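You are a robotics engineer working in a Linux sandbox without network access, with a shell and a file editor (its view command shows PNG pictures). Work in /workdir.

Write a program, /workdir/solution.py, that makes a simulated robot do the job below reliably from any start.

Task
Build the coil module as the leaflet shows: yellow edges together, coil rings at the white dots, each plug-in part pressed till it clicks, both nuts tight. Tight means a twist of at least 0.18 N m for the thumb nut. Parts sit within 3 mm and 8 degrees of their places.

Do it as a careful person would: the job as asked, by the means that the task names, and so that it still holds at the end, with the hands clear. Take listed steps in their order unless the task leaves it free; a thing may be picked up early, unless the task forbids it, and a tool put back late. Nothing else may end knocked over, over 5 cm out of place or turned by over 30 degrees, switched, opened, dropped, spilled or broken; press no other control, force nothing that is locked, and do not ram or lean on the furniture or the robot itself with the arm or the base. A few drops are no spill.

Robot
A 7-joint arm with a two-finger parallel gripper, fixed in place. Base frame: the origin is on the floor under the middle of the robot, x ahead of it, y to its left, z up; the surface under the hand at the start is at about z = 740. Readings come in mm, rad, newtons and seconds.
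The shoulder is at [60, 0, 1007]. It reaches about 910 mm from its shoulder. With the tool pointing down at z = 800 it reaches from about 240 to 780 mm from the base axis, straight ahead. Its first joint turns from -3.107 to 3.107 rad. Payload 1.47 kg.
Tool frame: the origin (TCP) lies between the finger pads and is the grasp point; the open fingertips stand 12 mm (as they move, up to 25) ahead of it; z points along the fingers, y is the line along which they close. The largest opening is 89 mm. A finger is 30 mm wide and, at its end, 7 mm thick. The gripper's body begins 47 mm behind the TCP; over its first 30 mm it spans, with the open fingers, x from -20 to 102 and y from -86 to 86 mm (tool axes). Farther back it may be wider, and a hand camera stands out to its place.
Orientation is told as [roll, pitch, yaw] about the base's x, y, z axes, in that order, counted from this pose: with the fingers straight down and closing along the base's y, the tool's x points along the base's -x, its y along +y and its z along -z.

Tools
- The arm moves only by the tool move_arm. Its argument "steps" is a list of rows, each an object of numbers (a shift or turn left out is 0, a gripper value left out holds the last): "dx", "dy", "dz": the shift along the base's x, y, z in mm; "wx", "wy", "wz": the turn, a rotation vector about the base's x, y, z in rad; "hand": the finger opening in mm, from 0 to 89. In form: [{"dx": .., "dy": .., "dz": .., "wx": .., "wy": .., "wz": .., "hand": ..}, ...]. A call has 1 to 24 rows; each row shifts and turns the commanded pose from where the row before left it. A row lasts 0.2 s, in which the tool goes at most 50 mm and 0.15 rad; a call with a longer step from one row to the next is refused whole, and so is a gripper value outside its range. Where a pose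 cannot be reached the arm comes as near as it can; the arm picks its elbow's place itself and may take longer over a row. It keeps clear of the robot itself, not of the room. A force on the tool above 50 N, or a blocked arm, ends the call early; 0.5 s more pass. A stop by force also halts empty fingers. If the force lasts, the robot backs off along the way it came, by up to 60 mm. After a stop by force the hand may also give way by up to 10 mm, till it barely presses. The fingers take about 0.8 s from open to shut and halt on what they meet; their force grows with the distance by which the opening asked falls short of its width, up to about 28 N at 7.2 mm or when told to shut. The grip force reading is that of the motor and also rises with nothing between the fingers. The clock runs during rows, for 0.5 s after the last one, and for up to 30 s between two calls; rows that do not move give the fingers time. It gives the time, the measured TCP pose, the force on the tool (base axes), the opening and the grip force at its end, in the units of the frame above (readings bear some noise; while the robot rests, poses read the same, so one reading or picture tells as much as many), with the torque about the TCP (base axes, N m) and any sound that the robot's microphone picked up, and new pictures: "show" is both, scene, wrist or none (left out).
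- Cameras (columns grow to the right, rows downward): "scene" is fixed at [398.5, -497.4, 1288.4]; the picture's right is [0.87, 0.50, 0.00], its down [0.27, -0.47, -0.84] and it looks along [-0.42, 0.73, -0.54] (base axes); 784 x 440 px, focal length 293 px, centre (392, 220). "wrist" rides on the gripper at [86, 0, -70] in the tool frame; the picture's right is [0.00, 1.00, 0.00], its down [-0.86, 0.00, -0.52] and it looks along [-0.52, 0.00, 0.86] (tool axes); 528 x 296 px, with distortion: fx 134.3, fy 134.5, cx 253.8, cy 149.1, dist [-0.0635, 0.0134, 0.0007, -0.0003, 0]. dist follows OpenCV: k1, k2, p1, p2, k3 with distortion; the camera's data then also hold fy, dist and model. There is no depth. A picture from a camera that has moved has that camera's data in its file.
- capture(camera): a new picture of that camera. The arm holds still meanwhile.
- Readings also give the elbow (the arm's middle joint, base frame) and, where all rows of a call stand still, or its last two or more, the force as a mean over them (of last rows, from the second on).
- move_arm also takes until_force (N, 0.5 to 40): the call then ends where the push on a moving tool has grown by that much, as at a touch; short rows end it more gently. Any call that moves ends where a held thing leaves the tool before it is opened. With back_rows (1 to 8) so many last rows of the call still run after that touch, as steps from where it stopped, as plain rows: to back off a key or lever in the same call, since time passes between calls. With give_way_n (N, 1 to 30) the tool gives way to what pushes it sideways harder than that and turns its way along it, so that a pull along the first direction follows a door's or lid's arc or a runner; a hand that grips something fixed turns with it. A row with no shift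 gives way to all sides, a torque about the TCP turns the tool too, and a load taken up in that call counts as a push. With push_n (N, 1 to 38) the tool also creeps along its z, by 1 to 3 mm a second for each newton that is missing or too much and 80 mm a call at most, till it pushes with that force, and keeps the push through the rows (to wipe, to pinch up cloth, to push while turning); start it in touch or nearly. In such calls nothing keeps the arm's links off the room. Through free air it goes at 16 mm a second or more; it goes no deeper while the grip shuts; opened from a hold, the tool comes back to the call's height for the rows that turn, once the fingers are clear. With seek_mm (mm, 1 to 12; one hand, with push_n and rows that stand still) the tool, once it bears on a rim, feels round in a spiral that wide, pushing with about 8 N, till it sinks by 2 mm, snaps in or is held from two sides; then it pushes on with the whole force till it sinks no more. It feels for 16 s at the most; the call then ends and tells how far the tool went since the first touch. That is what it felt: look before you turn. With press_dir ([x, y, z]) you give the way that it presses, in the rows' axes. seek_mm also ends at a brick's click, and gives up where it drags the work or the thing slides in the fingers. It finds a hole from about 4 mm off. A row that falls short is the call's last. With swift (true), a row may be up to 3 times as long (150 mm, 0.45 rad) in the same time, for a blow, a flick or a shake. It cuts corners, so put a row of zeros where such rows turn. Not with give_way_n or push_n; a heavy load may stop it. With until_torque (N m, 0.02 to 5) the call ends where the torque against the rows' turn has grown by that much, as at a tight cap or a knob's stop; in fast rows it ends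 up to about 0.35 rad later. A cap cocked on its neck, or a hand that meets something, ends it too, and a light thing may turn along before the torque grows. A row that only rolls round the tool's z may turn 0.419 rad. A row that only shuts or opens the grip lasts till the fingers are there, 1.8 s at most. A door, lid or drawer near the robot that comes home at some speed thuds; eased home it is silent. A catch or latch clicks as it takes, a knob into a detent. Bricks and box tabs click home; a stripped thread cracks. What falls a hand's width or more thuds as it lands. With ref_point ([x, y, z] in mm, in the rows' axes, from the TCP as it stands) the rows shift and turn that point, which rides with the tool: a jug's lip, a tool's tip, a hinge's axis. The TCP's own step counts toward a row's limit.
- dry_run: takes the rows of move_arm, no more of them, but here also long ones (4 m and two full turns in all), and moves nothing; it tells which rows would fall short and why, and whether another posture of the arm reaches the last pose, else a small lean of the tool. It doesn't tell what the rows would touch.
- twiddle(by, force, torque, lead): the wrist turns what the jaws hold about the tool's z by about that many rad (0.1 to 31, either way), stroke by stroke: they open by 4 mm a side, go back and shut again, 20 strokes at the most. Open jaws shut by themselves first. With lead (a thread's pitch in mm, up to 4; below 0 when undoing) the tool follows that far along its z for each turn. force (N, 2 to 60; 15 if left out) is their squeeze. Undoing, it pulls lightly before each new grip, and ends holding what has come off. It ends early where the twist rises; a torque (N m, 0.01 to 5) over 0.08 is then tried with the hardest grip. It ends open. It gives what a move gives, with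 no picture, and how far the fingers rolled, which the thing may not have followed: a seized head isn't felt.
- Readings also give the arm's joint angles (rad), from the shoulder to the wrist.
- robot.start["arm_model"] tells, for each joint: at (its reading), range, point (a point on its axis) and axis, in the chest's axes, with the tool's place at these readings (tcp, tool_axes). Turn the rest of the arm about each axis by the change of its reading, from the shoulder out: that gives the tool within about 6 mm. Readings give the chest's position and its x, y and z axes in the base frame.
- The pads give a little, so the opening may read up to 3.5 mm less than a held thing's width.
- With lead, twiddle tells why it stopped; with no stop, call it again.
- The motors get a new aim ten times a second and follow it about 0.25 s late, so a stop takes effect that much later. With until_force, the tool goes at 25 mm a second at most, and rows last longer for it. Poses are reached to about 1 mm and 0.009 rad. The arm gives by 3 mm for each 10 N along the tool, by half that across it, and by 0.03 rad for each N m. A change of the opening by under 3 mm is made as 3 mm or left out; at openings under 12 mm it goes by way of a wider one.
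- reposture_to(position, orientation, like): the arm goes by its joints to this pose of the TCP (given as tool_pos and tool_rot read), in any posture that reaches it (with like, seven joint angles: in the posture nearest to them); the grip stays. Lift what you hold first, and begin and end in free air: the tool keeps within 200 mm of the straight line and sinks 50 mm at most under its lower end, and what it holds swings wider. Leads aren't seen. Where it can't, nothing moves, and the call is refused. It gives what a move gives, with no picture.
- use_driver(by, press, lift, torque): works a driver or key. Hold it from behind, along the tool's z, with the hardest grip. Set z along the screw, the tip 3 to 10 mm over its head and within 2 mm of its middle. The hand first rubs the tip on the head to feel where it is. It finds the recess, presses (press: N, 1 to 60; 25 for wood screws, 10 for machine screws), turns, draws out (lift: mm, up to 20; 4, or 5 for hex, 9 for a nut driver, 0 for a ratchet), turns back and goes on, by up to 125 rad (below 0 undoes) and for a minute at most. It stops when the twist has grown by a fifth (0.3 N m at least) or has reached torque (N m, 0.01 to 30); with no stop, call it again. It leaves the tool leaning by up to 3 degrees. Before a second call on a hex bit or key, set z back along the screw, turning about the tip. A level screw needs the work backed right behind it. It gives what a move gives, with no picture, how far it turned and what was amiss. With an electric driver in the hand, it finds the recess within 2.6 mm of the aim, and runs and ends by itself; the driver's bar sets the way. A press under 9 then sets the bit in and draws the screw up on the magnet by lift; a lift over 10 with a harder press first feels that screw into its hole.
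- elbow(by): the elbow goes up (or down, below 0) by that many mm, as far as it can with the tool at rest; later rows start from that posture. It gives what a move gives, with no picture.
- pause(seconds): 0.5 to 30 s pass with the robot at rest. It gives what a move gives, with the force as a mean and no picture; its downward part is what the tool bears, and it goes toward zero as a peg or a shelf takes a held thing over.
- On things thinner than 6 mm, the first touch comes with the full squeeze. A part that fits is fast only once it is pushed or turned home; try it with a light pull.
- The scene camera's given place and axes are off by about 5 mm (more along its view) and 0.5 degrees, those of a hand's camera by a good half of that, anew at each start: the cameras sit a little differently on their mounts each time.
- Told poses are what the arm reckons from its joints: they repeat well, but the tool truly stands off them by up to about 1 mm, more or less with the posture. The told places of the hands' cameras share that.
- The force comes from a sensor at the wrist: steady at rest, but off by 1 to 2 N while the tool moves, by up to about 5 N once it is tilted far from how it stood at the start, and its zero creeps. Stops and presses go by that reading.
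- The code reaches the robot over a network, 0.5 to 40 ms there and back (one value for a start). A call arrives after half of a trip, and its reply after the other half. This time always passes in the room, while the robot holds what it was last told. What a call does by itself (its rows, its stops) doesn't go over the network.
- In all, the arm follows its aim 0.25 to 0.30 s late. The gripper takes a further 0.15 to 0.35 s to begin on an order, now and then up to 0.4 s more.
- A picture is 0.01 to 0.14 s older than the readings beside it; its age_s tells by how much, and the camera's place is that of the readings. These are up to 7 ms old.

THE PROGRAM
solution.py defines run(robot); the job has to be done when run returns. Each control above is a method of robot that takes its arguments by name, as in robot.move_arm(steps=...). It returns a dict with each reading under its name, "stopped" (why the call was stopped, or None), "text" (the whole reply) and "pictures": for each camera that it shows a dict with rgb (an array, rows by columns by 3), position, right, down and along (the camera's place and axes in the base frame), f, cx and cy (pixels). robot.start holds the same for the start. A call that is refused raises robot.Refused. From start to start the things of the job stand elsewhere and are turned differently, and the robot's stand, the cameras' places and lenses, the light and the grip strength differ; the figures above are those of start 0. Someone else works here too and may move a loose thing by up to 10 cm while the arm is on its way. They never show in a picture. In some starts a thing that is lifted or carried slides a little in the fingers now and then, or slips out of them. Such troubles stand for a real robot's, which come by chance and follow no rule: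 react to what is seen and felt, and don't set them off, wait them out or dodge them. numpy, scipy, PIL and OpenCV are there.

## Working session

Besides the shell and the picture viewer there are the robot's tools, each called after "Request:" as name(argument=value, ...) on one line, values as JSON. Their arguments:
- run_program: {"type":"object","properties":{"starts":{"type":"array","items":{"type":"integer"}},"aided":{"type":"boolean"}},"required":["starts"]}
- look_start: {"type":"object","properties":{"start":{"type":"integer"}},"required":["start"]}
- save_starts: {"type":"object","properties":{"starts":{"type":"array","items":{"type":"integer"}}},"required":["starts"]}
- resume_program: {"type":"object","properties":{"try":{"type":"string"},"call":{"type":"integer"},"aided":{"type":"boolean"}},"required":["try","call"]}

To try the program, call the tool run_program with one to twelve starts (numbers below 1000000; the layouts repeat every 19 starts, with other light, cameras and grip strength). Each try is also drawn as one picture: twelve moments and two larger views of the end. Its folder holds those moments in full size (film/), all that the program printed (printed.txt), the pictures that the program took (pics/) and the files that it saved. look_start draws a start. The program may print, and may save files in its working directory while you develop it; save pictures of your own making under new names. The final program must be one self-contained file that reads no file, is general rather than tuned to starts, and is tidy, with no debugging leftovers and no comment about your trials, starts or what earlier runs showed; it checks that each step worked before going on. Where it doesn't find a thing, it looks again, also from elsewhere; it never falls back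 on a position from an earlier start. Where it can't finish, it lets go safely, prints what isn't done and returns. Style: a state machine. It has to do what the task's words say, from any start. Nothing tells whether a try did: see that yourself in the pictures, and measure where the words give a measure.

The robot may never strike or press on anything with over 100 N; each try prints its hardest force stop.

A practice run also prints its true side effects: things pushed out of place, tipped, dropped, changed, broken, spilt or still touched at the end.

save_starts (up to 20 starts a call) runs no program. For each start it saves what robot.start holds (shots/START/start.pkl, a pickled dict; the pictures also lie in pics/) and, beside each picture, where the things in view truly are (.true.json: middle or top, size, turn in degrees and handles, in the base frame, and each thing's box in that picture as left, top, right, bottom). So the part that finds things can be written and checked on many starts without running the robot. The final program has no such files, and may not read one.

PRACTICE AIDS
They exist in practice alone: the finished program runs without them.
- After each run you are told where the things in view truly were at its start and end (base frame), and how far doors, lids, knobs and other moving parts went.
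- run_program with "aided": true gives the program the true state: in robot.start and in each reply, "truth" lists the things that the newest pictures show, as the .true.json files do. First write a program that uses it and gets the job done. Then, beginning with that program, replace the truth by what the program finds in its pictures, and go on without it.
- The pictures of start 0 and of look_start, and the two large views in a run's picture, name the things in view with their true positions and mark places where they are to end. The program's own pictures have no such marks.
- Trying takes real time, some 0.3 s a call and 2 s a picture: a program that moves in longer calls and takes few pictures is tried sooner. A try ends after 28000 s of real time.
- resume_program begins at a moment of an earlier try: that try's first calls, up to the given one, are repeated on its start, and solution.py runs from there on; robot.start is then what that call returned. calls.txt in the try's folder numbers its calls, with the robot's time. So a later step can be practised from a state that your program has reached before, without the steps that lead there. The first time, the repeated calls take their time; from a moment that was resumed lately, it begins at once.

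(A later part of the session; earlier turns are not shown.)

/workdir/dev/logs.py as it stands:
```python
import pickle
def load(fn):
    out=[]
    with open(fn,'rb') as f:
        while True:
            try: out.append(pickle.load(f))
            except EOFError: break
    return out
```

```bash
cd /workdir; cat src/f_models.py src/e_hand.py src/h_relief.py; cat dev/trace.py dev/build.py dev/record.py
```

```text
# ---------------------------------------------------------------- the things of the job (mm)

FILM = 0.3                       # thickness of a printed mark or of the outline of an opening
STUD_X, STUD_TOP = 124.0, 113.0
BOARD_THICKNESS = 2.0
SOCKET_HEIGHT = 8.0
BOARD_LEVEL = 19.0               # the board's underside on the chassis
COIL_PLACES = [(x, y) for x in (-80, 80) for y in (-51, -17, 17, 51)]
SOCKETS = {"coil": COIL_PLACES, "capacitor": [(-33, 1), (33, 1)], "relay": [(-26, 51), (26, 51)],
           "terminal": [(26, -50)], "fuse": [(-26, -50)]}
FUSE_SLOT = (70, 24, 10)         # on the tray
RACK_POCKETS = [(x, y) for x in (-93, -31, 31, 93) for y in (-24, 24)]
# where parts are kept: the plate, and the frames on it
HOMES = {"coil": ("rack", [flat_pose(x, y, 10, yaw) for x, y in RACK_POCKETS for yaw in (0, math.pi)]),
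         "sleeve": ("holder", [flat_pose(x, 0, 10) for x in (-90, 90)])}
RING_X = 19.0
ROUND = ("capacitor", "sleeve", "nut")


def pocket(outer, inner, height, bottom, at, paint):
    """A rim with its opening; round if the sizes are numbers."""
    if np.ndim(outer) == 0:
        return [(drum(outer, height, bottom, at), paint), (drum(inner, FILM, bottom + height, at), None)]
    return [(box((*outer, height), bottom, at), paint), (box((*inner, FILM), bottom + height, at), None)]


def board_shape():
    top = BOARD_THICKNESS
    pieces = [(box((270, 150, top)), "green"), (box((270, 6.7, FILM), top, (0, -71.65)), "yellow"),
              (box((19.5, 38, 32), top), "black")]
    rims = {"coil": ((52.3, 13.8), (46.3, 8.2), "white"), "capacitor": (18.4, 12.8, "black"),
            "relay": ((29.2, 13.4), (23.4, 8.0), "black"), "terminal": ((32.4, 14.4), (26.8, 9.0), "green"),
            "fuse": ((32.8, 10.0), (25.0, 2.6), "red")}
    for kind, (outer, inner, paint) in rims.items():
        for at in SOCKETS[kind]:
            pieces += pocket(outer, inner, SOCKET_HEIGHT, top, at, paint)
    pieces += [(drum(8.4, FILM, top, (x + 19.5, y - 12.1), 12), "white") for x, y in COIL_PLACES]
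    pieces += [(drum(17, FILM, top, (x, 0)), "yellow") for x in (-STUD_X, STUD_X)]
    return Shape(*pieces)


def chassis_shape():
    pieces = [(box((288, 165, 10), 0, (0, 3.5)), "grey"), (box((289.6, 7.4, 16.2), 0, (0, -83.3)), "yellow")]
    pieces += [(box((225, 4.8, 8), 10, (0, y)), "grey") for y in (-66, 0, 66)]
    for x in (-STUD_X, STUD_X):
        pieces += [(drum(5.8, STUD_TOP - 10, 10, (x, 0), 8), None), (drum(15.6, 9, 10, (x, 0), 12), "grey")]
    return Shape(*pieces)


def tray_shape():
    pieces = [(box((197.5, 88, 10)), "grey")]
    for y in (-24, 24):
        pieces += pocket(19.5, 14, 7.2, 10, (-70, y), "grey") + pocket((30, 15.8), (24.5, 10.5), 7.2, 10, (0, y), "grey")
    pieces += pocket((31.5, 9.6), (26, 3.6), 7.2, 10, FUSE_SLOT[:2], "grey")
    return Shape(*pieces, *pocket((34, 16.8), (28.5, 11.4), 7.2, 10, (70, -24), "grey"))


def rack_shape():
    pockets = [pocket((54.3, 16.7), (48.7, 11.5), 7.2, 10, at, "grey") for at in RACK_POCKETS]
    return Shape((box((257, 88, 10)), "grey"), *itertools.chain(*pockets))


def rest_shape(width, depth):
    return Shape((box((width, depth, 10)), "grey"),
                 *[(box((10, depth, 9), 10, (side * (width / 2 - 15), 0)), "grey") for side in (-1, 1)])


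def leaflet_shape(width, height):
    return Shape((np.r_[box((width, 2, 0))[::2], box((width, 2, 0), height, (0, 0.5 * height))[::2]], "grey"))


SHAPES = {
    "board rest": rest_shape(176, 140), "cover rest": rest_shape(178, 120),
    "leaflet": leaflet_shape(460, 275), "leaflet foot": leaflet_shape(420, 110), "back row": leaflet_shape(800, 275),
    "chassis": chassis_shape(), "board": board_shape(), "tray": tray_shape(), "rack": rack_shape(),
    "holder": Shape((box((217, 47, 10)), "grey"), *[(drum(5, 10, 10, (x, 0), 8), None) for x in (-28, 28)]),
    "cover": Shape((box((274, 130, 3)), None), (box((58, 13.4, 23), 3), "dark")),
    "coil": Shape((box((45.8, 7.8, 11.4)), "dark"),
                  *[(drum(1.4, 29.4, 11.4, (x, 0), 6), None) for x in (-RING_X, 0, RING_X)],
                  (oval_ring(6.7, 18, 29, 38, RING_X), "black")),
    "capacitor": Shape((drum(17.8, 30, 9), "blue"), (drum(11.6, 9), "dark"), (drum(14.5, FILM, 39), "grey")),
    "relay": Shape((box((28.9, 12.5, 26), 8), "orange"), (box((22.4, 7.2, 8)), "dark")),
    "terminal": Shape((box((31, 14, 17), 9), "green"), (box((26.4, 8.2, 9)), "green"),
                      *[(box((4, FILM, 5), 13.3, (x, -7.03)), "dark") for x in (-10.6, -3.5, 3.5, 10.6)]),
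    "fuse": Shape((box((29, 6.9, 17.4), 8), "red"), (box((29, 8.5, 3.6), 25.4), "red"),
                  *[(box((8.1, 1, 8), 0, (x, 0)), None) for x in (-8, 8)]),
    "sleeve": Shape((drum(14.7, 76), "white"), (drum(7.3, FILM, 76), "dark")),
    "nut": Shape((drum(25.6, 11.3, 3.7), "yellow"), (drum(13, 3.7), "yellow"), (drum(6.1, FILM, 15), None)),
}


class Thing:
    """Something on the bench: its kind, its pose, and how well the pictures bear that out."""

    def __init__(self, kind, frame, score=0.0):
        self.kind, self.frame, self.score = kind, frame, score
        self.shape = SHAPES[kind]

    @property
    def centre(self):
        return apply(self.frame, self.shape.middle)

    def distance(self, points):
        return self.shape.distance(apply(inverse(self.frame), points))

    def hides(self, points, eye):
        back = inverse(self.frame)
        return self.shape.hides(apply(back, points), apply(back, eye))

    def clashes(self, other):
        """Whether the two would have to share room, or this would be out of sight under a plate."""
        if np.linalg.norm(self.centre - other.centre) > self.shape.radius + other.shape.radius:
            return False
        points = apply(self.frame, self.shape.skin[0][::3])
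        if self.kind == other.kind:
            return (other.distance(points) < 0.5).mean() > 0.12
        if other.shape.radius < 60:
            return (other.distance(points) < -2.5).mean() > 0.06
        back = inverse(other.frame)
        return other.shape.hides(apply(back, points + 2 * Z), apply(back, self.centre + 900 * Z), pieces=1).mean() > 0.15
# ---------------------------------------------------------------- the hand's room

def fingertip(gap):
    """How far the fingertips stand ahead of the TCP."""
    return math.sqrt(55.0 ** 2 - (gap / 2 - 9) ** 2) - 29.5


def hand_boxes(gap, narrowest=None):
    """Lower and upper corners (tool frame) of boxes round the hand while it closes from `gap`."""
    half, inner = gap / 2, (gap if narrowest is None else narrowest) / 2
    near, far = sorted((fingertip(gap), fingertip(2 * inner)))
    finger = [((-15, inner, near - 14), (15, half + 6.5, far)),
              ((-15, inner, near - 36), (15, half + 12.5, far - 14)),
              ((-16, inner, near - 47), (16, half + 19, far - 36)),
              ((-16, inner, near - 55), (16, half + 26, far - 47)),
              ((-17, inner, near - 62), (17, half + 33, far - 55)),
              ((-17, 0, -95), (17, 54.5 + 0.72 * half, far - 62))]
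    finger += [((low[0], -high[1], low[2]), (high[0], -low[1], high[2])) for low, high in finger]
    body = [((-21, -48, -77), (27, 48, -47)), ((-38, -53, -150), (38, 53, -77)),
            ((70, -18, -108), (112, 18, -65)), ((30, -14, -150), (100, 14, -92))]
    return np.array(finger + body, float).transpose(1, 0, 2)


def box_corners(low, high):
    picks = np.array(list(itertools.product((0, 1), repeat=3)))
    return low[:, None] + picks * (high - low)[:, None]


def box_points(low, high, spacing):
    """Points all over the faces of boxes."""
    points = []
    for first, last in zip(low, high):
        grid = lattice(*[np.linspace(a, b, math.ceil((b - a) / spacing) + 1) for a, b in zip(first, last)])
        points.append(grid[((grid == first) | (grid == last)).any(1)])
    return np.concatenate(points)


@functools.cache
def hand_points(gap, narrowest=None):
    """Points on the fingertips, on the fingers' upper parts and on the body."""
    low, high = hand_boxes(gap, narrowest)
    groups = ([0, 1, 6, 7], 3.0), ([2, 3, 4, 8, 9, 10], 6.0), ([5, 11, 12, 13, 14, 15], 14.0)
    return [box_points(low[group], high[group], spacing) for group, spacing in groups]


def hand_margins(gap, narrowest, margin):
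    """The hand's points in groups, each with the room it needs beside it and under it."""
    return zip(hand_points(gap, narrowest), (margin, margin + 1.5, 10), (1.0 + margin / 4, 3.0, 8.0))
# ---------------------------------------------------------------- room to move

BENCH_DEPTH = 640.0


def disc(radius):
    return cv2.getStructuringElement(cv2.MORPH_ELLIPSE, (2 * round(radius) + 1,) * 2)


class Relief:
    """How high everything stands over the table, as a map along the bench."""

    CELL, SIZE, CORNER = 1.5, (1120, 880), (-840, -560, 0)

    def __init__(self, bench, things, clutter=None):
        self.back = inverse(bench @ pose(self.CORNER))
        self.map = np.zeros(self.SIZE, np.float32) if clutter is None else clutter.copy()
        self._widened = {}
        for thing in things:
            for hull in thing.shape.hulls:
                self._raise(self.back @ thing.frame, hull)

    def _raise(self, frame, hull):
        corners = apply(frame, hull.points)[:, :2] / self.CELL
        low = np.clip(np.floor(corners.min(0) - 0.5), 0, self.SIZE).astype(int)
        high = np.clip(np.ceil(corners.max(0) + 1.5), 0, self.SIZE).astype(int)
        cells = lattice(*map(np.arange, low, high)) * self.CELL
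        normals = hull.equations[:, :3] @ frame[:3, :3].T
        offsets = hull.equations[:, 3] - normals @ frame[:3, 3] - 0.5 * self.CELL * np.hypot(*normals[:, :2].T)
        upward = normals[:, 2] > 1e-4
        levels = -(cells @ normals[:, :2].T + offsets) / np.where(upward, normals[:, 2], np.minimum(normals[:, 2], -1e-4))
        top = np.minimum(levels[:, upward].min(1), apply(frame, hull.points)[:, 2].max())
        patch = self.map[low[0]:high[0], low[1]:high[1]]
        patch[:] = np.maximum(patch, (top * (top >= levels[:, ~upward].max(1))).reshape(patch.shape))

    def heights(self, points, margin):
        """The greatest height within the margin round each point."""
        step = 1 if margin < 8 else 4
        if margin not in self._widened:
            coarse = cv2.dilate(self.map, np.ones((step, step)))[::step, ::step]
            self._widened[margin] = cv2.dilate(coarse, disc(margin / self.CELL / step))
        widened = self._widened[margin]
        cells = (points @ self.back[:2, :3].T + self.back[:2, 3]) / (self.CELL * step) + 0.5
        return widened[tuple(np.clip(cells[..., k], 0, widened.shape[k] - 1).astype(int) for k in (0, 1))]

    def shortfall(self, tools, points, margin, headroom):
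        """How far each of the tool poses must rise for its points to be clear; negative if they are."""
        placed = points @ tools[..., :3, :3].swapaxes(-1, -2) + tools[..., None, :3, 3]
        return (self.heights(placed, margin) + TABLE_Z + headroom - placed[..., 2]).max(-1, initial=-np.inf)

    def arm_shortfall(self, links):
        _, elbow, wrist, tool = (link[:3, 3] for link in links)
        flange = apply(links[-1], np.outer((-185, -225, -265), Z))
        points = np.r_[flange, np.linspace(elbow, wrist, 8), [(wrist + flange[-1]) / 2]]
        return self.shortfall(np.eye(4), points, 45, 58.0)

import base64 as _b64, zlib as _zlib, sys as _sys
_LOG = open('trace.txt', 'w')
_print = print
def note(*a): _print(*a, file=_LOG, flush=True)
def print(*a): note('!!', *a); _print(*a)
np.set_printoptions(precision=1, suppress=True, linewidth=200)
def _plain(t): return (t.kind, t.frame, float(t.score))
def _state(job):
    w = dict(job.world.__dict__); w.pop('cells')
    w['big'] = {k: _plain(t) for k, t in w['big'].items()}; w['loose'] = [_plain(t) for t in w['loose']]
    return dict(world=w, mount=job.arm.camera.mount, table=job.arm.camera.table, kin=job.arm.kinematics.__dict__,
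                part=job.part and _plain(job.part))
def _restore(robot, S):
    job = Job.__new__(Job); arm = job.arm = Arm.__new__(Arm)
    arm.robot, arm.reading, arm.heard, arm.load = robot, robot.start, '', np.zeros((0, 3))
    arm.kinematics = Kinematics.__new__(Kinematics); arm.kinematics.__dict__.update(S['kin'])
    arm.camera = Camera(); arm.camera.mount, arm.camera.table = S['mount'], S['table']
    w = job.world = World.__new__(World); w.__dict__.update(S['world'])
    size = np.array(Relief.SIZE) // 4
    w.cells = (lattice(*map(np.arange, size), [0]) * 4 * Relief.CELL + Relief.CORNER).reshape(*size, 3)
    w.big = {k: Thing(*t) for k, t in w.big.items()}; w.loose = [Thing(*t) for t in w.loose]
    job.begin()
    return job
def _desc(m):
    a = m.thing.frame @ m.hold; b = m.target @ m.hold
    return '%s %s w%.0f o%d/%d lean %.0f>%.0f c%.1f hold %s' % ('FIT' if m.final else 'stop', m.thing.kind, m.pinch.width, m.opening, m.release, np.degrees(lean_of(a)), np.degrees(lean_of(b)), m.cost, m.hold[:3, 3])
def _instrument(job, rec, base=0):
    import functools as ft
    t0 = _time.time()
    for name in [n for n in STATES if hasattr(job, n)]:
        def make(f, name):
            @ft.wraps(f)
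            def g():
                if name == 'choose':
                    open('state_%04d.pkl' % (rec.n + base), 'wb').write(_zlib.compress(_pickle.dumps(_state(job))))
                    if STOP(job): return None
                note('[%d t=%.0f r=%.0f] %s' % (rec.n + base, job.arm.reading['time'], _time.time() - t0, name))
                r = f()
                if name == 'plan' and job.move: note('   ', _desc(job.move))
                if name == 'inspect': note('    %s %.2f at %s tilt %.0f' % (job.part.kind, job.part.score, job.part.centre, np.degrees(np.arccos(np.clip(job.part.frame[2, 2], -1, 1)))), _near_truth(job, job.part))
                if name == 'survey': note('   ', ' '.join('%s %.0f' % (t.kind[:4], 100 * t.score) for t in job.world.things()))
                return r
            return g
        setattr(job, name, make(getattr(job, name), name))
    call = job.arm.call
    def traced(control, **k):
        r = call(control, **k); R = job.arm.reading
        special = control == 'twiddle' or 'push_n' in k or 'until_force' in k or not r or R.get('heard') or (control == 'move_arm' and k['steps'] and set(k['steps'][0]) == {'hand'})
        if special:
            left = ' left %.1f off %s' % (job.height_left(), (job.arm.tool @ inverse(job.hold) - job.move.target)[:2, 3]) if job.hold is not None and job.height_left() < 130 and np.linalg.norm((job.arm.tool @ inverse(job.hold) - job.move.target)[:2, 3]) < 20 else ''
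            text = R['text'].split('\n')[0][:230] if control == 'twiddle' or 'push_n' in k else ''
            note('      %d %s F%s gap %.1f%s' % (rec.n + base, {a: b for a, b in k.items() if a not in ('steps', 'press_dir')} or k['steps'][0].get('hand', ''), np.array(R['contact_force']), R['finger_gap'], left), R.get('heard') or '', (R['stopped'] or '')[:60], text)
        return r
    job.arm.call = traced
    G = globals()
    def spy(name, say):
        f = G[name]
        def g(*a, **k):
            r = f(*a, **k); note('     ', name, say(r, *a)); return r
        G[name] = g
    def slip(r, move, hold, tool, *a):
        d = difference(inverse(r) @ pose(move.thing.shape.middle), inverse(hold) @ pose(move.thing.shape.middle)); return '%s %s' % (d[:3], np.degrees(d[3:])) + _held_truth(job, Thing(move.thing.kind, tool @ inverse(r)), tool)
    spy('in_hand', slip); spy('seating', lambda r, *a: '%.1f %.2f' % r[:2])
    lm = job.world.locate_module
    def located(views, by):
        a = job.world.chassis.frame; r = lm(views, by); d = difference(job.world.chassis.frame, a); note('      module by %s %.2f %s %.2f' % (by, r, d[:3], np.degrees(d[5]))); return r
    job.world.__class__.locate_module, job.world.__class__._lm = (lambda s, v, b: located(v, b)), None
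def _near_truth(job, thing):
    T = job.arm.robot.truth
    d = [np.array(t['centre']) - thing.centre for t in T or [] if 'centre' in t]
    return 'truth off %s' % min(d, key=np.linalg.norm) if d else ''
def _held_truth(job, thing, tool):
    T = [t for t in job.arm.robot.truth or [] if 'centre' in t]
    t = min(T, key=lambda t: np.linalg.norm(t['centre'] - thing.centre), default=None)
    if t is None or np.linalg.norm(t['centre'] - thing.centre) > 25: return ''
    return ' truth off(tool) %s tilt %s/%.0f' % ((t['centre'] - thing.centre) @ tool[:3, :3], t.get('tilt'), np.degrees(np.arccos(min(1, thing.frame[2, 2]))))
STATES = 'survey search choose inspect plan pick carry set_down plug tamp thread screw try_again verify recover give_up finish draw_chassis nudge put_back'.split()
def STOP(job): return False
def SETUP(job): pass
RESUME = None
def run(robot):
    rec = Recorder(robot)
    if RESUME:
        job = _restore(rec, _pickle.loads(_zlib.decompress(_b64.b64decode(RESUME[1])))); _instrument(job, rec, RESUME[0]); SETUP(job); first = job.choose
    else:
        job = Job(rec); _instrument(job, rec); SETUP(job); first = job.survey
    try: job.run(first)
    except Exception: note(_tb.format_exc()); raise
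    note('END', [k for k, _ in job.world.fitted])
import sys,glob,os,base64
"""build.py [final] [resume=<try>:<call>] [code...]"""
os.chdir('/workdir')
s='\n\n'.join(open(f).read() for f in sorted(glob.glob('src/*.py')))
if 'final' not in sys.argv:
    s+='\n'+open('dev/record.py').read()+open('dev/trace.py').read()
    for a in sys.argv[1:]:
        if a.startswith('resume='):
            t,c=a[7:].split(':');s+='RESUME = (%d, %r)\n'%(int(c),base64.b64encode(open('runs/%s/state_%04d.pkl'%(t,int(c)),'rb').read()).decode())
        elif a.endswith('.py'): s+='\n'+open('dev/'+a).read()
        else: s+='\n'+a+'\n'
open('solution.py','w').write(s)
compile(s,'solution.py','exec')


# ======== development only
import pickle as _pickle, time as _time, traceback as _tb
class Recorder:
    def __init__(s, robot, fn='log.pkl'):
        s._r = robot; s.start = robot.start; s.Refused = robot.Refused; s._f = open(fn, 'wb'); s.n = 0; s.truth = None
        _pickle.dump(('start', {}, dict(robot.start)), s._f)
    def __getattr__(s, name):
        f = getattr(s._r, name)
        def call(**k):
            s.n += 1
            try:
                r = f(**k)
            except s.Refused as e:
                _pickle.dump((name, k, ('refused', str(e))), s._f); s._f.flush(); raise
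            _pickle.dump((name, k, dict(r)), s._f); s._f.flush(); s.truth = r.get('truth') or s.truth
            return r
        return call
```

```bash
cd /workdir; cat src/g_search.py src/d_view.py
```

```text
# ---------------------------------------------------------------- finding things in pictures

# the paint by which a loose thing is spotted, and where on the thing that paint centres
MARKS = {"coil": ("black", (RING_X, 0, 52.5)), "capacitor": ("blue", (0, 0, 24)), "relay": ("orange", (0, 0, 21)),
         "terminal": ("green", (0, 0, 14)), "fuse": ("red", (0, 0, 19)), "nut": ("yellow", (0, 0, 9)),
         "sleeve": ("white", (0, 0, 38)), "cover": ("dark", (0, 0, 18)), "board": ("dark", (0, 0, 18)),
         **{kind: ("grey", (0, 0, 10)) for kind in ("chassis", "rack", "tray", "holder", "board rest", "cover rest")},
         "leaflet foot": ("grey", (0, 0, 15))}
FREE, FLAT = np.ones(6), np.array([1.0, 1, 0, 0, 0, 1])


def tumbles(tilts, spins, step):
    """Rotations with the given tilts of a thing's z axis and spins about it, at all headings."""
    return Rotation.from_euler("ZXZ", lattice(np.arange(0, 360, step), tilts, spins), degrees=True).as_matrix()


ANY_WAY_UP = np.r_[tumbles([0], [0], 10), tumbles([20, 45, 135, 180], np.arange(0, 360, 30), 30),
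                   tumbles([70, 84, 96, 110], [0, 22, -22, 50, -50, 90, -90, 130, -130, 158, -158, 180], 12)]
ANY_AXIS = np.r_[tumbles([0, 180], [0], 360), tumbles([20, 40, 60, 75, 90, 105, 120, 140, 160], [0], 12)]


def nearness(views, points, mask="clear"):
    """For each view and point, how much the view has to say about it."""
    offsets = (points - view.eye.astype(points.dtype) for view in views)
    merits = np.array([sample(getattr(view, mask), view.project(points)) / np.sqrt(np.einsum("ij,ij->i", offset, offset))
                       for view, offset in zip(views, offsets)])
    return merits * (merits > np.minimum(0.7 * merits.max(0), 1 / 370))


def rate(shape, frames, views, blur):
    """How well the shape at each of the frames explains the views."""
    merits = nearness(views, frames[:, :3, :3] @ shape.middle + frames[:, :3, 3], "within")
    total, weight = np.zeros(len(frames)), 0.25 * merits.max(0) + 1e-9
    for view, merit in zip(views, merits):
        chosen = np.nonzero(merit)[0]
        for part in (chosen[k:k + 1000] for k in range(0, len(chosen), 1000)):
            score, seen = view.agreement(shape, frames[part], blur)
            total[part] += score * seen * merit[part]
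            weight[part] += seen * merit[part]
    return total / weight


def grounded(shape, frames, highest):
    """The frames, raised or lowered till the shape's foot is between the table and that height over it."""
    foot = (frames[:, 2, :3] @ shape.extremes.T).min(1) + frames[:, 2, 3] - TABLE_Z
    frames[:, 2, 3] += np.clip(foot, -0.5, highest) - foot
    return frames


def improve(kind, frame, views, freedom, scale=4.0, highest=20):
    """The best pose near a rough one, found by ever finer random trials."""
    shape, random = SHAPES[kind], np.random.default_rng(1)
    spread = np.diag(np.repeat((scale, 1.3 * scale / shape.radius), 3) * freedom)
    for blur in (2, 2, 2, 0.8, 0.8, 0.8, 0.8):
        steps = np.r_[np.zeros((1, 6)), random.normal(size=(50 if freedom is FLAT else 130, 6)) @ spread]
        rotations = turns(steps[:, 3:]) @ frame[:3, :3]
        trials = poses(apply(frame, shape.middle) + steps[:, :3] - rotations @ shape.middle, rotations)
        scores = rate(shape, grounded(shape, trials, highest), views, blur)
        best = np.argsort(-scores)[:len(steps) // 10]
        frame = nudged(frame @ pose(shape.middle), steps[best].mean(0)) @ pose(-shape.middle)
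        frame = grounded(shape, frame[None], highest)[0]
        values, vectors = np.linalg.eigh(0.6 * np.cov(steps[best].T) + 0.35 * spread.T @ spread)
        spread = (vectors * np.sqrt(np.maximum(values, 0))).T
    return Thing(kind, frame, rate(shape, frame[None], views, 0.8)[0])


def best_guesses(kind, frames, views, freedom, count, highest=20):
    """The `count` most promising and distinct of many guessed poses, each improved; best first."""
    shape = SHAPES[kind]
    scores = rate(shape, grounded(shape, frames, highest), views, 2)
    marks = shape.middle + np.outer((-1, 1), Z) * shape.radius if kind in ROUND else shape.corners[[0, -1]]
    marks = frames[:, :3, :3] @ marks.T + frames[:, :3, 3:]
    found = []
    least = max(0.1, 0.7 * scores.max(initial=0))
    while len(found) < count and scores.max(initial=0) > least:
        best = scores.argmax()
        found.append(improve(kind, frames[best], views, freedom, highest=highest))
        scores[np.abs(marks - marks[best]).max((1, 2)) < max(8, 0.3 * shape.radius)] = 0
    return sorted(found, key=lambda thing: -thing.score)


def votes(views, points, paint, merits=None):
    """How much the views agree that there is that paint at each point."""
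    merits = nearness(views, points) if merits is None else merits
    total = np.zeros(len(points))
    for view, merit in zip(views, merits):
        seen = np.nonzero(merit)[0]
        total[seen] += merit[seen] * sample(view.paints[PAINTS.index(paint)], view.project(points[seen]))
    return total / (merits.sum(0) + 0.1 * merits.max(0) + 1e-9) * ((merits > 0).sum(0) > 1)


class Space:
    """A block of the room over the table, in which the views are searched for patches of paint."""

    STEP = 3.5

    def __init__(self, views, frame, half_width, half_depth, possible, height=85):
        axes = [np.arange(-half_width, half_width, self.STEP), np.arange(-half_depth, half_depth, self.STEP),
                np.arange(3, height, self.STEP)]
        self.views, self.size = views, [len(axis) for axis in axes]
        self.points = apply(frame, lattice(*axes)).astype(np.float32)
        self.open = np.nonzero(possible(self.points))[0]
        for view in views:
            table = cv2.erode(view.paints[PAINTS.index("table")] * view.clear, np.ones((5, 5)))
            self.open = self.open[sample(table, view.project(self.points[self.open])) < 0.9]
        self.merits = nearness(views, self.points[self.open])

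    def patches(self, paint, count, known=()):
        """The middles of the clearest patches of that paint that are not on known things."""
        vote = np.zeros(len(self.points), np.float32)
        vote[self.open] = votes(self.views, self.points[self.open], paint, self.merits) ** 2
        vote[vote < 0.15] = 0
        whole = vote.copy()
        for thing in known:
            near = np.nonzero(vote)[0]
            near = near[np.linalg.norm(self.points[near] - thing.centre, axis=1) < thing.shape.radius + 5]
            vote[near[thing.distance(self.points[near]) < 5]] = 0
        vote = ndimage.gaussian_filter(vote.reshape(self.size), 1.4, mode="constant", truncate=2.5)
        vote -= 1.3 * ndimage.uniform_filter(whole.reshape(self.size), 15, mode="constant")
        peaks = np.nonzero(((vote == ndimage.maximum_filter(vote, 5)) & (vote > 0.04)).ravel())[0]
        return self.points[peaks[np.argsort(-vote.ravel()[peaks])[:count]]].astype(float)


def spot(kind, patch, views, highest=20):
    """Likely poses of a thing whose marking paint is at the patch."""
    marks = MARKS[kind][1] + np.outer((-24, -12, 0, 12, 24) if kind == "sleeve" else [0], Z)
    attitudes = ANY_AXIS if kind in ROUND else ANY_WAY_UP
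    guesses = np.concatenate([poses(patch - attitudes @ mark, attitudes) for mark in marks])
    guesses = guesses[np.abs(grounded(SHAPES[kind], guesses.copy(), highest) - guesses)[:, 2, 3] < 8]
    return best_guesses(kind, guesses, views, FREE, 4, highest)


def fit(things, views, freedoms, others=(), reaches=(2.5, 2, 1.5, 1.2, 1.2), calibrate=False):
    """Sets the things' outlines on the pictures' edges, and with `calibrate` the camera on its mount.

    Returns the share of the outlines that found an edge."""
    camera = views[0].camera
    for reach in reaches:
        stiffness = [np.repeat((0.05, 0.05 * thing.shape.radius ** 2), 3) / (freedom ** 2 + 1e-12)
                     for thing, freedom in zip(things, freedoms)]
        normal = np.diag(np.concatenate(stiffness + [np.repeat((0.1, 1e4), 3) * (1 if calibrate else 1e12)]))
        pull, support = np.zeros(len(normal)), [[0.0]]
        for index, thing in enumerate(things):
            slots = np.r_[6 * index:6 * index + 6, -6:0]
            for view in itertools.compress(views, nearness(views, thing.centre[None], "within")[:, 0]):
                edges = Edges(thing, view, reach, in_the_way(thing, view, others))
                on_mount = (-edges.rows(view.eye).reshape(-1, 3) @ view.told[:3, :3]).reshape(-1, 6)
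                rows = np.c_[edges.rows(thing.centre), on_mount]
                normal[np.ix_(slots, slots)] += rows.T @ (rows * edges.weights[:, None])
                pull[slots] += rows.T @ (edges.weights * edges.misses)
                support.append(edges.weights)
        steps = 1.2 * np.linalg.solve(normal, pull).reshape(-1, 6)
        for thing, step in zip(things, steps):
            thing.frame = nudged(thing.frame @ pose(thing.shape.middle), step) @ pose(-thing.shape.middle)
        if calibrate:
            camera.mount = nudged(camera.mount, steps[-1])
    return np.concatenate(support).mean()


def in_the_way(thing, view, others):
    """Those of the other things that may hide some of the thing."""
    sight = view.eye - thing.centre
    result = []
    for other in others:
        offset = other.centre - thing.centre
        aside = offset - sight * np.clip(offset @ sight / (sight @ sight), 0, 1)
        if other is not thing and other.kind != "cover" and np.linalg.norm(aside) < thing.shape.radius + other.shape.radius:
            result.append(other)
    return result


def find_bench(views):
    """A frame at the middle of the bench's front edge, y to the back, and the bench's half width."""
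    axis = np.arange(-1000, 1000, 6.0)
    points = lattice(axis, axis, [TABLE_Z])
    table = np.max([sample(view.paints[0] * view.clear, view.project(points)) for view in views], 0) > 0.5
    table = ndimage.binary_opening(table.reshape(len(axis), -1), np.ones((4, 4)))
    labels = ndimage.label(ndimage.binary_closing(table, np.ones((17, 17))))[0]
    points = points[(labels == np.bincount(labels.ravel())[1:].argmax() + 1).ravel() & table.ravel()]
    angles = np.radians(np.arange(-180, 180, 0.5))
    depths = points[::3, :2] @ np.array([np.cos(angles), np.sin(angles)])
    fronts = np.percentile(depths, 0.3, axis=0)
    best = ((depths < fronts + 30).sum(0) * (fronts > 100)).argmax()
    frame = flat_pose(*(direction(angles[best]) * fronts[best])[:2], TABLE_Z, angles[best] - math.pi / 2)
    local = apply(inverse(frame), points)
    left, right = np.percentile(local[local[:, 1] < 250, 0], (0.3, 99.7))
    return frame @ pose(((left + right) / 2, 0, 0)), (right - left) / 2


def find_plate(kind, views, frame, half_width, half_depth, headings, known):
    """The likeliest pose of a big flat thing round the frame, off the known things."""
    paint, mark = MARKS[kind]
    level = 16 if kind in ("board", "cover") else 0
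    spots = apply(frame, lattice(np.arange(-half_width, half_width, 8), np.arange(-half_depth, half_depth, 8), [level]))
    spots = spots[votes(views, spots + mark[2] * Z, paint) > 0.4]
    for other, height in itertools.product(known, (5, 20)):
        spots = spots[other.distance(spots + (height - level) * Z) > 10]
    yaws = heading(frame[:3, 0]) + np.radians(headings)
    guesses = poses(np.repeat(spots, len(yaws), 0), np.tile(turns(np.outer(yaws, Z)), (len(spots), 1, 1)))
    found = best_guesses(kind, guesses, views, FREE if level else FLAT, 4)
    return next((thing for thing in found if all(other.distance(thing.centre[None]) > 5 for other in known)), None)
# ---------------------------------------------------------------- pictures

TABLE_COLOUR = np.array([0.72, 1.0, 1.16], np.float32)
# hue, its tolerance (degrees) and the least saturation of each bright paint
HUES = {"blue": (200, 30, 0.14), "green": (105, 35, 0.05), "yellow": (30, 22, 0.08),
        "orange": (-9, 20, 0.14), "red": (-42, 22, 0.12)}


def sample(image, pixels, method=cv2.INTER_LINEAR):
    """The image's values at any array of pixel positions; zero outside."""
    flat = pixels.reshape(-1, 2).astype(np.float32)
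    padded = np.zeros((len(flat) // 4096 + 1, 4096 if len(flat) >= 4096 else len(flat) + 1, 2), np.float32)
    padded.reshape(-1, 2)[:len(flat)] = flat
    values = cv2.remap(image, padded, None, method)
    return values.reshape((-1,) + image.shape[2:])[:len(flat)].reshape(pixels.shape[:-1] + image.shape[2:])


class Camera:
    """What is learnt about a camera: how it truly sits on its mount, how it shows the table."""

    def __init__(self):
        self.mount = np.eye(4)
        self.table = TABLE_COLOUR * 130

    def meter(self, image):
        red, green, blue = np.moveaxis(image, 2, 0)
        table = (blue > 1.38 * red) & (blue < 2.0 * red) & (green > 1.2 * red) & (blue > 1.07 * green) & (green > 50)
        if table.sum() > 1500:
            self.table = np.median(image[table & (blue >= np.percentile(blue[table], 35))], 0)
        return self.table


class View:
    """A picture, freed of distortion, with its camera's pose."""

    def __init__(self, picture, camera):
        raw = np.asarray(picture["rgb"], np.float32)
        lens = np.array([[picture["f"], 0, picture["cx"]], [0, picture.get("fy", picture["f"]), picture["cy"]], Z])
        self.lens = lens + np.outer((20, 12, 0), Z)
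        bend = np.array(picture.get("dist", np.zeros(5)), float)
        size = raw.shape[1] + 40, raw.shape[0] + 24
        self.source = cv2.initUndistortRectifyMap(lens, bend, None, self.lens, size, cv2.CV_32FC2)[0]
        self.image = np.maximum(cv2.remap(raw, self.source, None, cv2.INTER_CUBIC), 0)
        self.clear = ((self.source > 1) & (self.source < np.array(raw.shape[1::-1]) - 2)).all(2).astype(np.float32)
        self.clear[[0, -1]] = self.clear[:, [0, -1]] = 0
        self.within = self.clear.copy()
        axes = np.array([picture["right"], picture["down"], picture["along"]]).T
        self.told = pose(picture["position"], Rotation.from_matrix(axes).as_matrix())
        self.camera, self.table = camera, camera.meter(raw)
        self._layers = {}

    @property
    def frame(self):
        return self.told @ self.camera.mount

    @property
    def eye(self):
        return self.frame[:3, 3]

    @property
    def matrix(self):
        return self.lens @ inverse(self.frame)[:3]

    def project(self, points):
        matrix = self.matrix.astype(points.dtype)
        scaled = points @ matrix[:, :3].T + matrix[:, 3]
        return np.clip(scaled[..., :2] / np.maximum(scaled[..., 2:], 1e-3), -3000, 3000)

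    def cover(self, pieces):
        """Marks what convex pieces (base frame) hide as not to be used."""
        clear = self.clear.astype(np.uint8)
        for corners in pieces:
            hull = cv2.convexHull(np.round(self.project(corners)).astype(np.int32))
            cv2.fillConvexPoly(clear, hull, 0)
            cv2.polylines(clear, [hull], True, 0, 2)
        self.clear = clear.astype(np.float32)

    def paints(self):
        """For each paint, how much each pixel looks like it."""
        colour = cv2.GaussianBlur(self.image, (0, 0), 0.5) * (TABLE_COLOUR / self.table) + 0.04
        red, green, blue = np.moveaxis(colour / colour.sum(2, keepdims=True), 2, 0)
        warm, leafy = red - blue + 0.03, 2 * green - red - blue - 0.03
        light, strength = np.log(colour.max(2)), np.hypot(warm, leafy)
        hue = np.degrees(np.arctan2(leafy, warm))
        dull = ramp(strength, 0.11, 0.06)
        paints = {name: ramp(np.abs((hue - middle + 180) % 360 - 180), width, width / 2)
                  * ramp(strength, least, least + 0.1) * ramp(light, -1.8, -1.2)
                  for name, (middle, width, least) in HUES.items()}
        paints["table"] = ramp(np.hypot(warm + 0.13, 1.4 * (leafy - 0.01)), 0.075, 0.04) * ramp(light, -0.9, -0.5)
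        paints["grey"] = dull * ramp(light, -1.1, -0.6)
        paints["dark"] = ramp(strength, 0.2, 0.1) * ramp(light, -0.25, -0.7)
        paints["black"] = ramp(strength, 0.3, 0.15) * ramp(light, -0.8, -1.5)
        paints["white"] = ramp(strength, 0.2, 0.12) * ramp(warm, -0.025, 0.015) * ramp(light, -0.7, -0.3)
        return np.array([paints[name] for name in PAINTS], np.float32)

    def grain(self):
        """The edges' strength times the cosine and sine of twice their direction."""
        across, down = (cv2.Scharr(self.image, -1, *order) / 16 for order in ((1, 0), (0, 1)))
        grain = np.array([(down ** 2 - across ** 2).sum(2), -2 * (across * down).sum(2)])
        power = (across ** 2 + down ** 2).sum(2)
        return grain / (0.6 * power + 0.8 * cv2.GaussianBlur(power, (0, 0), 1.3) + 20 ** 2)

    def layers(self, blur):
        """The paints and the grain, blurred, in one flat array."""
        if blur not in self._layers:
            layers = [cv2.GaussianBlur(layer, (0, 0), blur) for layer in (*self.paints, *self.grain)]
            self._layers[blur] = np.array(layers, np.float16).ravel()
        return self._layers[blur]

    def agreement(self, shape, frames, blur):
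        """How well the shape at each frame explains the picture, and the share of it that is in view."""
        rotations, count = frames[:, :3, :3], shape.probe_count
        sight = unit(self.eye - rotations @ shape.middle - frames[:, :3, 3])
        probes, paints = shape.sketches(np.einsum("nji,nj->ni", rotations, sight))
        matrices = (self.matrix @ frames).astype(np.float32)
        scaled = matrices[:, :, :3] @ probes.transpose(0, 2, 1) + matrices[:, :, 3:]
        column, row = (scaled[:, axis] / np.maximum(scaled[:, 2], 1) for axis in (0, 1))
        height, width = self.clear.shape
        index = (np.clip(row[:, :4 * count] + 0.5, 0, height - 1).astype(np.int32) * width
                 + np.clip(column[:, :4 * count] + 0.5, 0, width - 1).astype(np.int32))
        layers, clear = self.layers(blur), self.clear.ravel()[index]
        painted = layers[index[:, :2 * count] + paints * self.clear.size]
        across, down = (along[:, 4 * count:] - along[:, 2 * count:4 * count] for along in (column, row))
        cosine, sine = (layers[index[:, 2 * count:] + (len(PAINTS) + k) * self.clear.size] for k in (0, 1))
        lined = (cosine * (across ** 2 - down ** 2) + sine * 2 * across * down) / (across ** 2 + down ** 2 + 1e-6)
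        values = (np.c_[painted, lined] * clear).reshape(len(frames), 4, count).sum(2)
        shares = values / (clear.reshape(len(frames), 4, count).sum(2) + 0.1 * count)
        return shares @ (0.5, -0.45, 0.3 + 0.15 * blur, 0.3 + 0.15 * blur), clear.mean(1)


class Edges:
    """A thing's outline matched to the nearest edges of one picture."""

    def __init__(self, thing, view, reach, others=()):
        shape, eye = thing.shape, view.eye
        pixel_mm = np.linalg.norm(eye - thing.centre) / view.lens[0, 0]
        points, along, _ = shape.outline(apply(inverse(thing.frame), eye), pixel_mm * max(1.5, shape.radius / 40))
        points, along = apply(thing.frame, points), along @ thing.frame[:3, :3].T
        seen = sample(view.clear, view.project(points)) > 0.99
        for other in others:
            seen[seen] = ~other.hides(points[seen], eye)
        self.points = points[seen]
        pixels = view.project(self.points)
        slopes = np.stack([view.project(self.points + 0.1 * axis) - pixels for axis in (X, Y, Z)], -1) * 10
        tangents = unit(np.einsum("nij,nj->ni", slopes, along[seen]))
        normals = tangents[:, ::-1] * (1, -1)
        self.slopes = np.einsum("ni,nij->nj", normals, slopes)
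        steps = np.arange(-math.ceil(2 * reach + 3), math.ceil(2 * reach + 3) + 1) / 2
        line = pixels[:, None] + steps[:, None] * normals[:, None]
        profile = sum(sample(view.image, line + side * tangents[:, None], cv2.INTER_CUBIC)
                      for side in (-0.8, 0, 0.8)) / 3
        rise = np.linalg.norm(profile[:, 2:] - profile[:, :-2], axis=2)
        before, here, after = rise[:, :-2], rise[:, 1:-1], rise[:, 2:]
        merit = ((here >= before) & (here > after)) * here / (here + 25) * np.exp(-(steps[2:-2] / reach) ** 2)
        pick = np.arange(len(merit)), merit.argmax(1)
        curve = np.minimum(before[pick] - 2 * here[pick] + after[pick], -1e-6)
        self.misses = steps[2:-2][pick[1]] + np.clip(0.25 * (before[pick] - after[pick]) / curve, -0.5, 0.5)
        contrast = (merit[pick] > 0) * here[pick] ** 2 / (here[pick] ** 2 + 12 ** 2)
        self.weights = contrast / (1 + (self.misses / (0.3 * reach)) ** 2)

    def rows(self, origin):
        """How the misses shrink as the thing is nudged about the origin."""
        return np.c_[self.slopes, np.cross(self.points - origin, self.slopes)]
```

```bash
cd /workdir; cat src/a_geometry.py src/b_kinematics.py; cat dev/base.py; ls runs | tail -20
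```

```text
import functools
import itertools
import math

import cv2
import numpy as np
from scipy import ndimage
from scipy.spatial import ConvexHull
from scipy.spatial.transform import Rotation

TABLE_Z = 740.0
X, Y, Z = np.eye(3)


class Trouble(Exception):
    """A step did not work out; the state machine looks again and retries."""


# ---------------------------------------------------------------- poses (4 x 4, mm)

def unit(v):
    v = np.asarray(v, float)
    return v / (np.linalg.norm(v, axis=-1, keepdims=True) + 1e-12)


def wrap(angle):
    return (angle + math.pi) % (2 * math.pi) - math.pi


def turn(vector):
    """Rotation matrix of a rotation vector."""
    return cv2.Rodrigues(np.array(vector, float))[0]


def rotvec(matrix):
    return Rotation.from_matrix(matrix[:3, :3]).as_rotvec()


def pose(position=(0, 0, 0), rotation=None):
    result = np.eye(4)
    result[:3, 3] = position
    if rotation is not None:
        result[:3, :3] = rotation
    return result


def flat_pose(x, y, z, yaw=0.0):
    return pose((x, y, z), turn(Z * yaw))


def poses(positions, rotations):
    """A stack of frames."""
    result = np.tile(np.eye(4), (len(positions), 1, 1))
    result[:, :3, 3], result[:, :3, :3] = positions, rotations
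    return result


def turns(vectors):
    """A stack of rotation matrices."""
    return Rotation.from_rotvec(vectors).as_matrix()


def lattice(*axes):
    """All combinations of the axes' values, one in each row."""
    return np.stack(np.meshgrid(*axes, indexing="ij"), -1).reshape(-1, len(axes))


def ramp(value, low, high):
    """0 at low, 1 at high."""
    return np.clip((value - low) / (high - low), 0, 1)


def inverse(frame):
    return pose(-frame[:3, :3].T @ frame[:3, 3], frame[:3, :3].T)


def apply(frame, points):
    return np.asarray(points, float) @ frame[:3, :3].T + frame[:3, 3]


def shifted(frame, offset):
    result = frame.copy()
    result[:3, 3] += offset
    return result


def nudged(frame, step):
    """The frame shifted by step[:3] and turned by step[3:] about its origin (outer axes)."""
    return pose(frame[:3, 3] + step[:3], turn(step[3:]) @ frame[:3, :3])


def difference(goal, frame):
    """The step with which nudged() takes frame to goal."""
    return np.r_[goal[:3, 3] - frame[:3, 3], rotvec(goal[:3, :3] @ frame[:3, :3].T)]


def gap_between(first, second):
    """Distance and angle between two frames."""
    step = difference(first, second)
    return np.linalg.norm(step[:3]), np.linalg.norm(step[3:])


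def heading(vector):
    return math.atan2(vector[1], vector[0])


def direction(angle):
    return np.array([math.cos(angle), math.sin(angle), 0.0])


def hand_down(camera_side, lean=0.0):
    """Tool axes with the fingers down; a positive lean raises the camera's side."""
    return turn(Z * camera_side) @ turn(-Y * lean) @ np.diag([1.0, -1.0, -1.0])


# ---------------------------------------------------------------- the arm's kinematics

class Kinematics:
    """Forward kinematics, and the inverse for postures with the elbow straight up."""

    AXES = (Z, Y, Z, Y, Z, Y, Z)

    def __init__(self, start):
        model = start["arm_model"]
        self.limits = np.array(model["range"])
        chest = np.array(start["chest position"])
        frame, points = np.eye(4), []
        for point, axis, reading in zip(model["point"], model["axis"], model["at"]):
            point = chest + point
            points.append(apply(frame, point))
            back = turn(-unit(axis) * reading)
            frame = frame @ pose(point - back @ point, back)
        self.shoulder = points[1]
        self.upper = points[3] - points[1]
        self.fore = points[5] - points[3]
        self.hand = apply(frame, chest + model["tcp"]) - points[5]
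        self.tool_axes = np.round(frame[:3, :3] @ np.array(model["tool_axes"]).T)

    def links(self, joints):
        """Frames of the upper arm, forearm, wrist and tool."""
        frame, result = pose(self.shoulder), []
        offsets = {3: self.upper, 4: self.fore, 6: self.hand}
        for index, (axis, angle) in enumerate(zip(self.AXES, joints)):
            if index in offsets:
                result.append(frame)
                frame = frame @ pose(offsets[index])
            frame = frame @ pose(rotation=turn(axis * angle))
        return result + [frame @ pose(rotation=self.tool_axes)]

    def forward(self, joints):
        return self.links(joints)[-1]

    def _for_last_joint(self, tool, last):
        axes = tool[:3, :3] @ self.tool_axes.T
        cos, sin = np.cos(last)[:, None], np.sin(last)[:, None]
        wrist_x = cos * axes[:, 0] - sin * axes[:, 1]
        wrist_y = sin * axes[:, 0] + cos * axes[:, 1]
        wrist = tool[:3, 3] - self.hand[0] * wrist_x - self.hand[2] * axes[:, 2] - self.shoulder
        upper, fore = np.linalg.norm(self.upper), np.linalg.norm(self.fore)
        span = np.linalg.norm(wrist, axis=1)
        bend = np.arccos(np.clip((span ** 2 - upper ** 2 - fore ** 2) / (2 * upper * fore), -1, 1))
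        slope = np.arctan2(np.hypot(wrist[:, 0], wrist[:, 1]), wrist[:, 2])
        slope -= np.arctan2(fore * np.sin(bend), upper + fore * np.cos(bend))
        first = np.arctan2(wrist[:, 1], wrist[:, 0])
        second = slope - math.atan2(self.upper[0], self.upper[2])
        pitch = slope + bend - math.atan2(self.fore[0], self.fore[2])
        fore_z = np.c_[np.cos(first) * np.sin(pitch), np.sin(first) * np.sin(pitch), np.cos(pitch)]
        fore_y = np.c_[-np.sin(first), np.cos(first), 0 * first]
        fore_x = np.c_[np.cos(first) * np.cos(pitch), np.sin(first) * np.cos(pitch), -np.sin(pitch)]
        fifth = np.arctan2(-(fore_x * wrist_y).sum(1), (fore_y * wrist_y).sum(1))
        sixth = np.arctan2(-(fore_z * wrist_x).sum(1), fore_z @ axes[:, 2])
        joints = np.c_[first, second, 0 * first, pitch - second, fifth, sixth, last]
        return joints, (fore_z * wrist_y).sum(1), upper + fore - span

    def postures(self, tool, spare=4.0):
        """All joint sets that reach the tool pose with `spare` mm of stretch left."""
        last = np.linspace(-2.85, 2.85, 96)
        misfit = self._for_last_joint(tool, last)[1]
        index = np.nonzero(misfit[:-1] * misfit[1:] <= 0)[0]
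        share = misfit[index] / (misfit[index] - misfit[index + 1] + 1e-12)
        joints, _, slack = self._for_last_joint(tool, last[index] + share * (last[1] - last[0]))
        inside = (joints > self.limits[:, 0] + 0.15) & (joints < self.limits[:, 1] - 0.15)
        return joints[inside.all(1) & (slack > spare) & (np.abs(joints[:, 4]) < 2.0)]

    @staticmethod
    def awkwardness(joints):
        """0 for an easy posture; grows near a straight wrist, a stretched arm or a joint's end."""
        return (4.0 * max(0.0, 0.5 - abs(joints[5])) + 0.5 * (joints[5] < 0)
                + 3.0 * max(0.0, 0.85 - joints[3]) + 3.0 * max(0.0, joints[3] - 2.6)
                + 1.5 * max(0.0, abs(joints[6]) - 2.3) + 1.0 * max(0.0, abs(joints[4]) - 1.2))

    def solve(self, tool, near=None, spare=4.0):
        """The easiest posture for a tool pose (or the one nearest to `near`), or None."""
        options = self.postures(tool, spare)
        if not len(options):
            return None
        if near is None:
            return min(options, key=self.awkwardness)
        return min(options, key=lambda joints: np.abs(joints - near).max())


import sys,os,json,glob,pickle,time
os.chdir('/workdir');sys.path[:0]=['/workdir','/workdir/dev']
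def source(upto='z'):
    return '\n\n'.join(open(f).read() for f in sorted(glob.glob('src/*.py')) if os.path.basename(f)[0]<=upto)
_src=source(os.environ.get('UPTO','z'));open('/tmp/SRC%d.py'%os.getpid(),'w').write(_src);os.replace('/tmp/SRC%d.py'%os.getpid(),'/tmp/SRC.py')
exec(compile(_src,'/tmp/SRC.py','exec'),globals())
from mosaic import survey as old_survey,pictures
def survey(n):
    fn=[f for f in glob.glob('runs/0*_start%d/log.pkl'%n) if f.split('/')[1][:3] in('015','016')]
    return pictures(fn[0]) if fn else old_survey(n)
from mont import mont
from logs import load
TRUTH=json.load(open('dev/truth.json'))
def truth(n,name): return [t for t in TRUTH[str(n%19)] if t['name']==name]
np.set_printoptions(precision=2,suppress=True,linewidth=170)
COL={'coil':(255,0,255),'board':(255,0,0),'chassis':(255,0,0)}
def crop(view,c,half,n=300,things=(),col=(255,255,0)):
    c=np.array(c,float);d=unit(c-view.eye);ex=unit(view.frame[:3,0]-d*(d@view.frame[:3,0]));ey=np.cross(d,ex)
    g=(np.arange(n)+.5)/n*2*half-half
    im=sample(view.image,view.project(c+g[None,:,None]*ex+g[:,None,None]*ey),cv2.INTER_CUBIC)
    im=np.ascontiguousarray(np.clip(im,0,255).astype(np.uint8))
    for t in things:
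        P=apply(t.frame,t.shape.outline(apply(inverse(t.frame),view.eye),half/n*(8 if n<500 else 12))[0])-view.eye
        P=P*(np.linalg.norm(c-view.eye)/(P@d))[:,None]
        for u,v in zip((P@ex+half)/2/half*n,(P@ey+half)/2/half*n):
            if 0<=u<n and 0<=v<n: im[int(v),int(u)]=COL.get(t.kind,col)
    return im
def overlay(view,things,k=2):
    im=np.clip(cv2.resize(view.image*(.5+.5*view.clear[...,None]),None,fx=k,fy=k,interpolation=cv2.INTER_CUBIC),0,255).astype(np.uint8)
    for t in things:
        P=apply(t.frame,t.shape.outline(apply(inverse(t.frame),view.eye),2.5)[0])
        for u,v in (view.project(P)+.5)*k:
            if 0<=u<im.shape[1] and 0<=v<im.shape[0]: im[int(v),int(u)]=COL.get(t.kind,(255,255,0))
    return im
def top(view,frame,z,w,h,res,grid=10,at=(0,0)):
    xs=np.arange(-w/2,w/2,res)+res/2+at[0];ys=-(np.arange(-h/2,h/2,res)+res/2)+at[1]
    P=np.stack(np.broadcast_arrays(xs[None],ys[:,None],z),-1)
    im=np.ascontiguousarray(np.clip(sample(view.image,view.project(apply(frame,P)),cv2.INTER_CUBIC),0,255).astype(np.uint8))
    if grid:
        for x in range(-500,500,grid):
            for y in range(-500,500,grid):
                u,v=int((x-at[0]+w/2)/res),int((h/2-y+at[1])/res)
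                if 0<=u<im.shape[1] and 0<=v<im.shape[0]: cv2.circle(im,(u,v),2 if x%50==0 and y%50==0 else 0,(255,0,0),-1)
    return im
def tool_of(r): return pose(r['tool_pos'],Rotation.from_euler('xyz',r['tool_rot']).as_matrix()@np.diag([-1.,1,-1]))
def xview(p,cam):
    v=View(p,cam);v.tool=tool_of(p['reading']);v.gap=p['reading']['finger_gap']
    v.cover([apply(v.tool,c) for c in box_corners(*hand_boxes(v.gap))[:12] if c[:,2].min()>-90]);v.clear[v.source[...,1]>245]=0
    return v
def show(f): return '%s yaw %.2f z-axis %s'%(f[:3,3],np.degrees(heading(f[:3,0])),np.round(f[:2,2]*57.3,1))
def cam11():
    c=Camera();c.mount=pickle.load(open('dev/mount11b.pkl','rb'));return c
def stock(n):
    B,hw,m,T=pickle.load(open('dev/stock%d.pkl'%n,'rb'));st,pics=survey(n);cam=Camera();cam.mount=m
    return st,B,hw,[Thing(*t) for t in T],[xview(p,cam) for p in pics]
import zlib
def state(run,call=None):
    fs=sorted(glob.glob('runs/%s/state_*.pkl'%run));f=[x for x in fs if call is None or int(x[-8:-4])<=call][-1]
    S=pickle.loads(zlib.decompress(open(f,'rb').read()))
    kin=Kinematics.__new__(Kinematics);kin.__dict__.update(S['kin']);cam=Camera();cam.mount,cam.table=S['mount'],S['table']
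    w=World.__new__(World);w.__dict__.update(S['world']);size=np.array(Relief.SIZE)//4
    w.cells=(lattice(*map(np.arange,size),[0])*4*Relief.CELL+Relief.CORNER).reshape(*size,3)
    w.big={k:Thing(*t) for k,t in w.big.items()};w.loose=[Thing(*t) for t in w.loose]
    return kin,cam,w
def views_of(run,cam,a,b,base=0):
    out=[]
    for p in pictures('runs/%s/log.pkl'%run)[1]:
        if a<=p['call']+base<=b: v=xview(p,cam);v.call=p['call']+base;v.truth=p['truth'];out.append(v)
    return out
010_start16
010_start17
010_start18
011_start11
012_start11
013_start11
014_start11
015_start0
015_start11
015_start16
015_start7
016_start1
016_start12
016_start13
016_start18
016_start2
016_start3
016_start4
016_start5
017_start11
```

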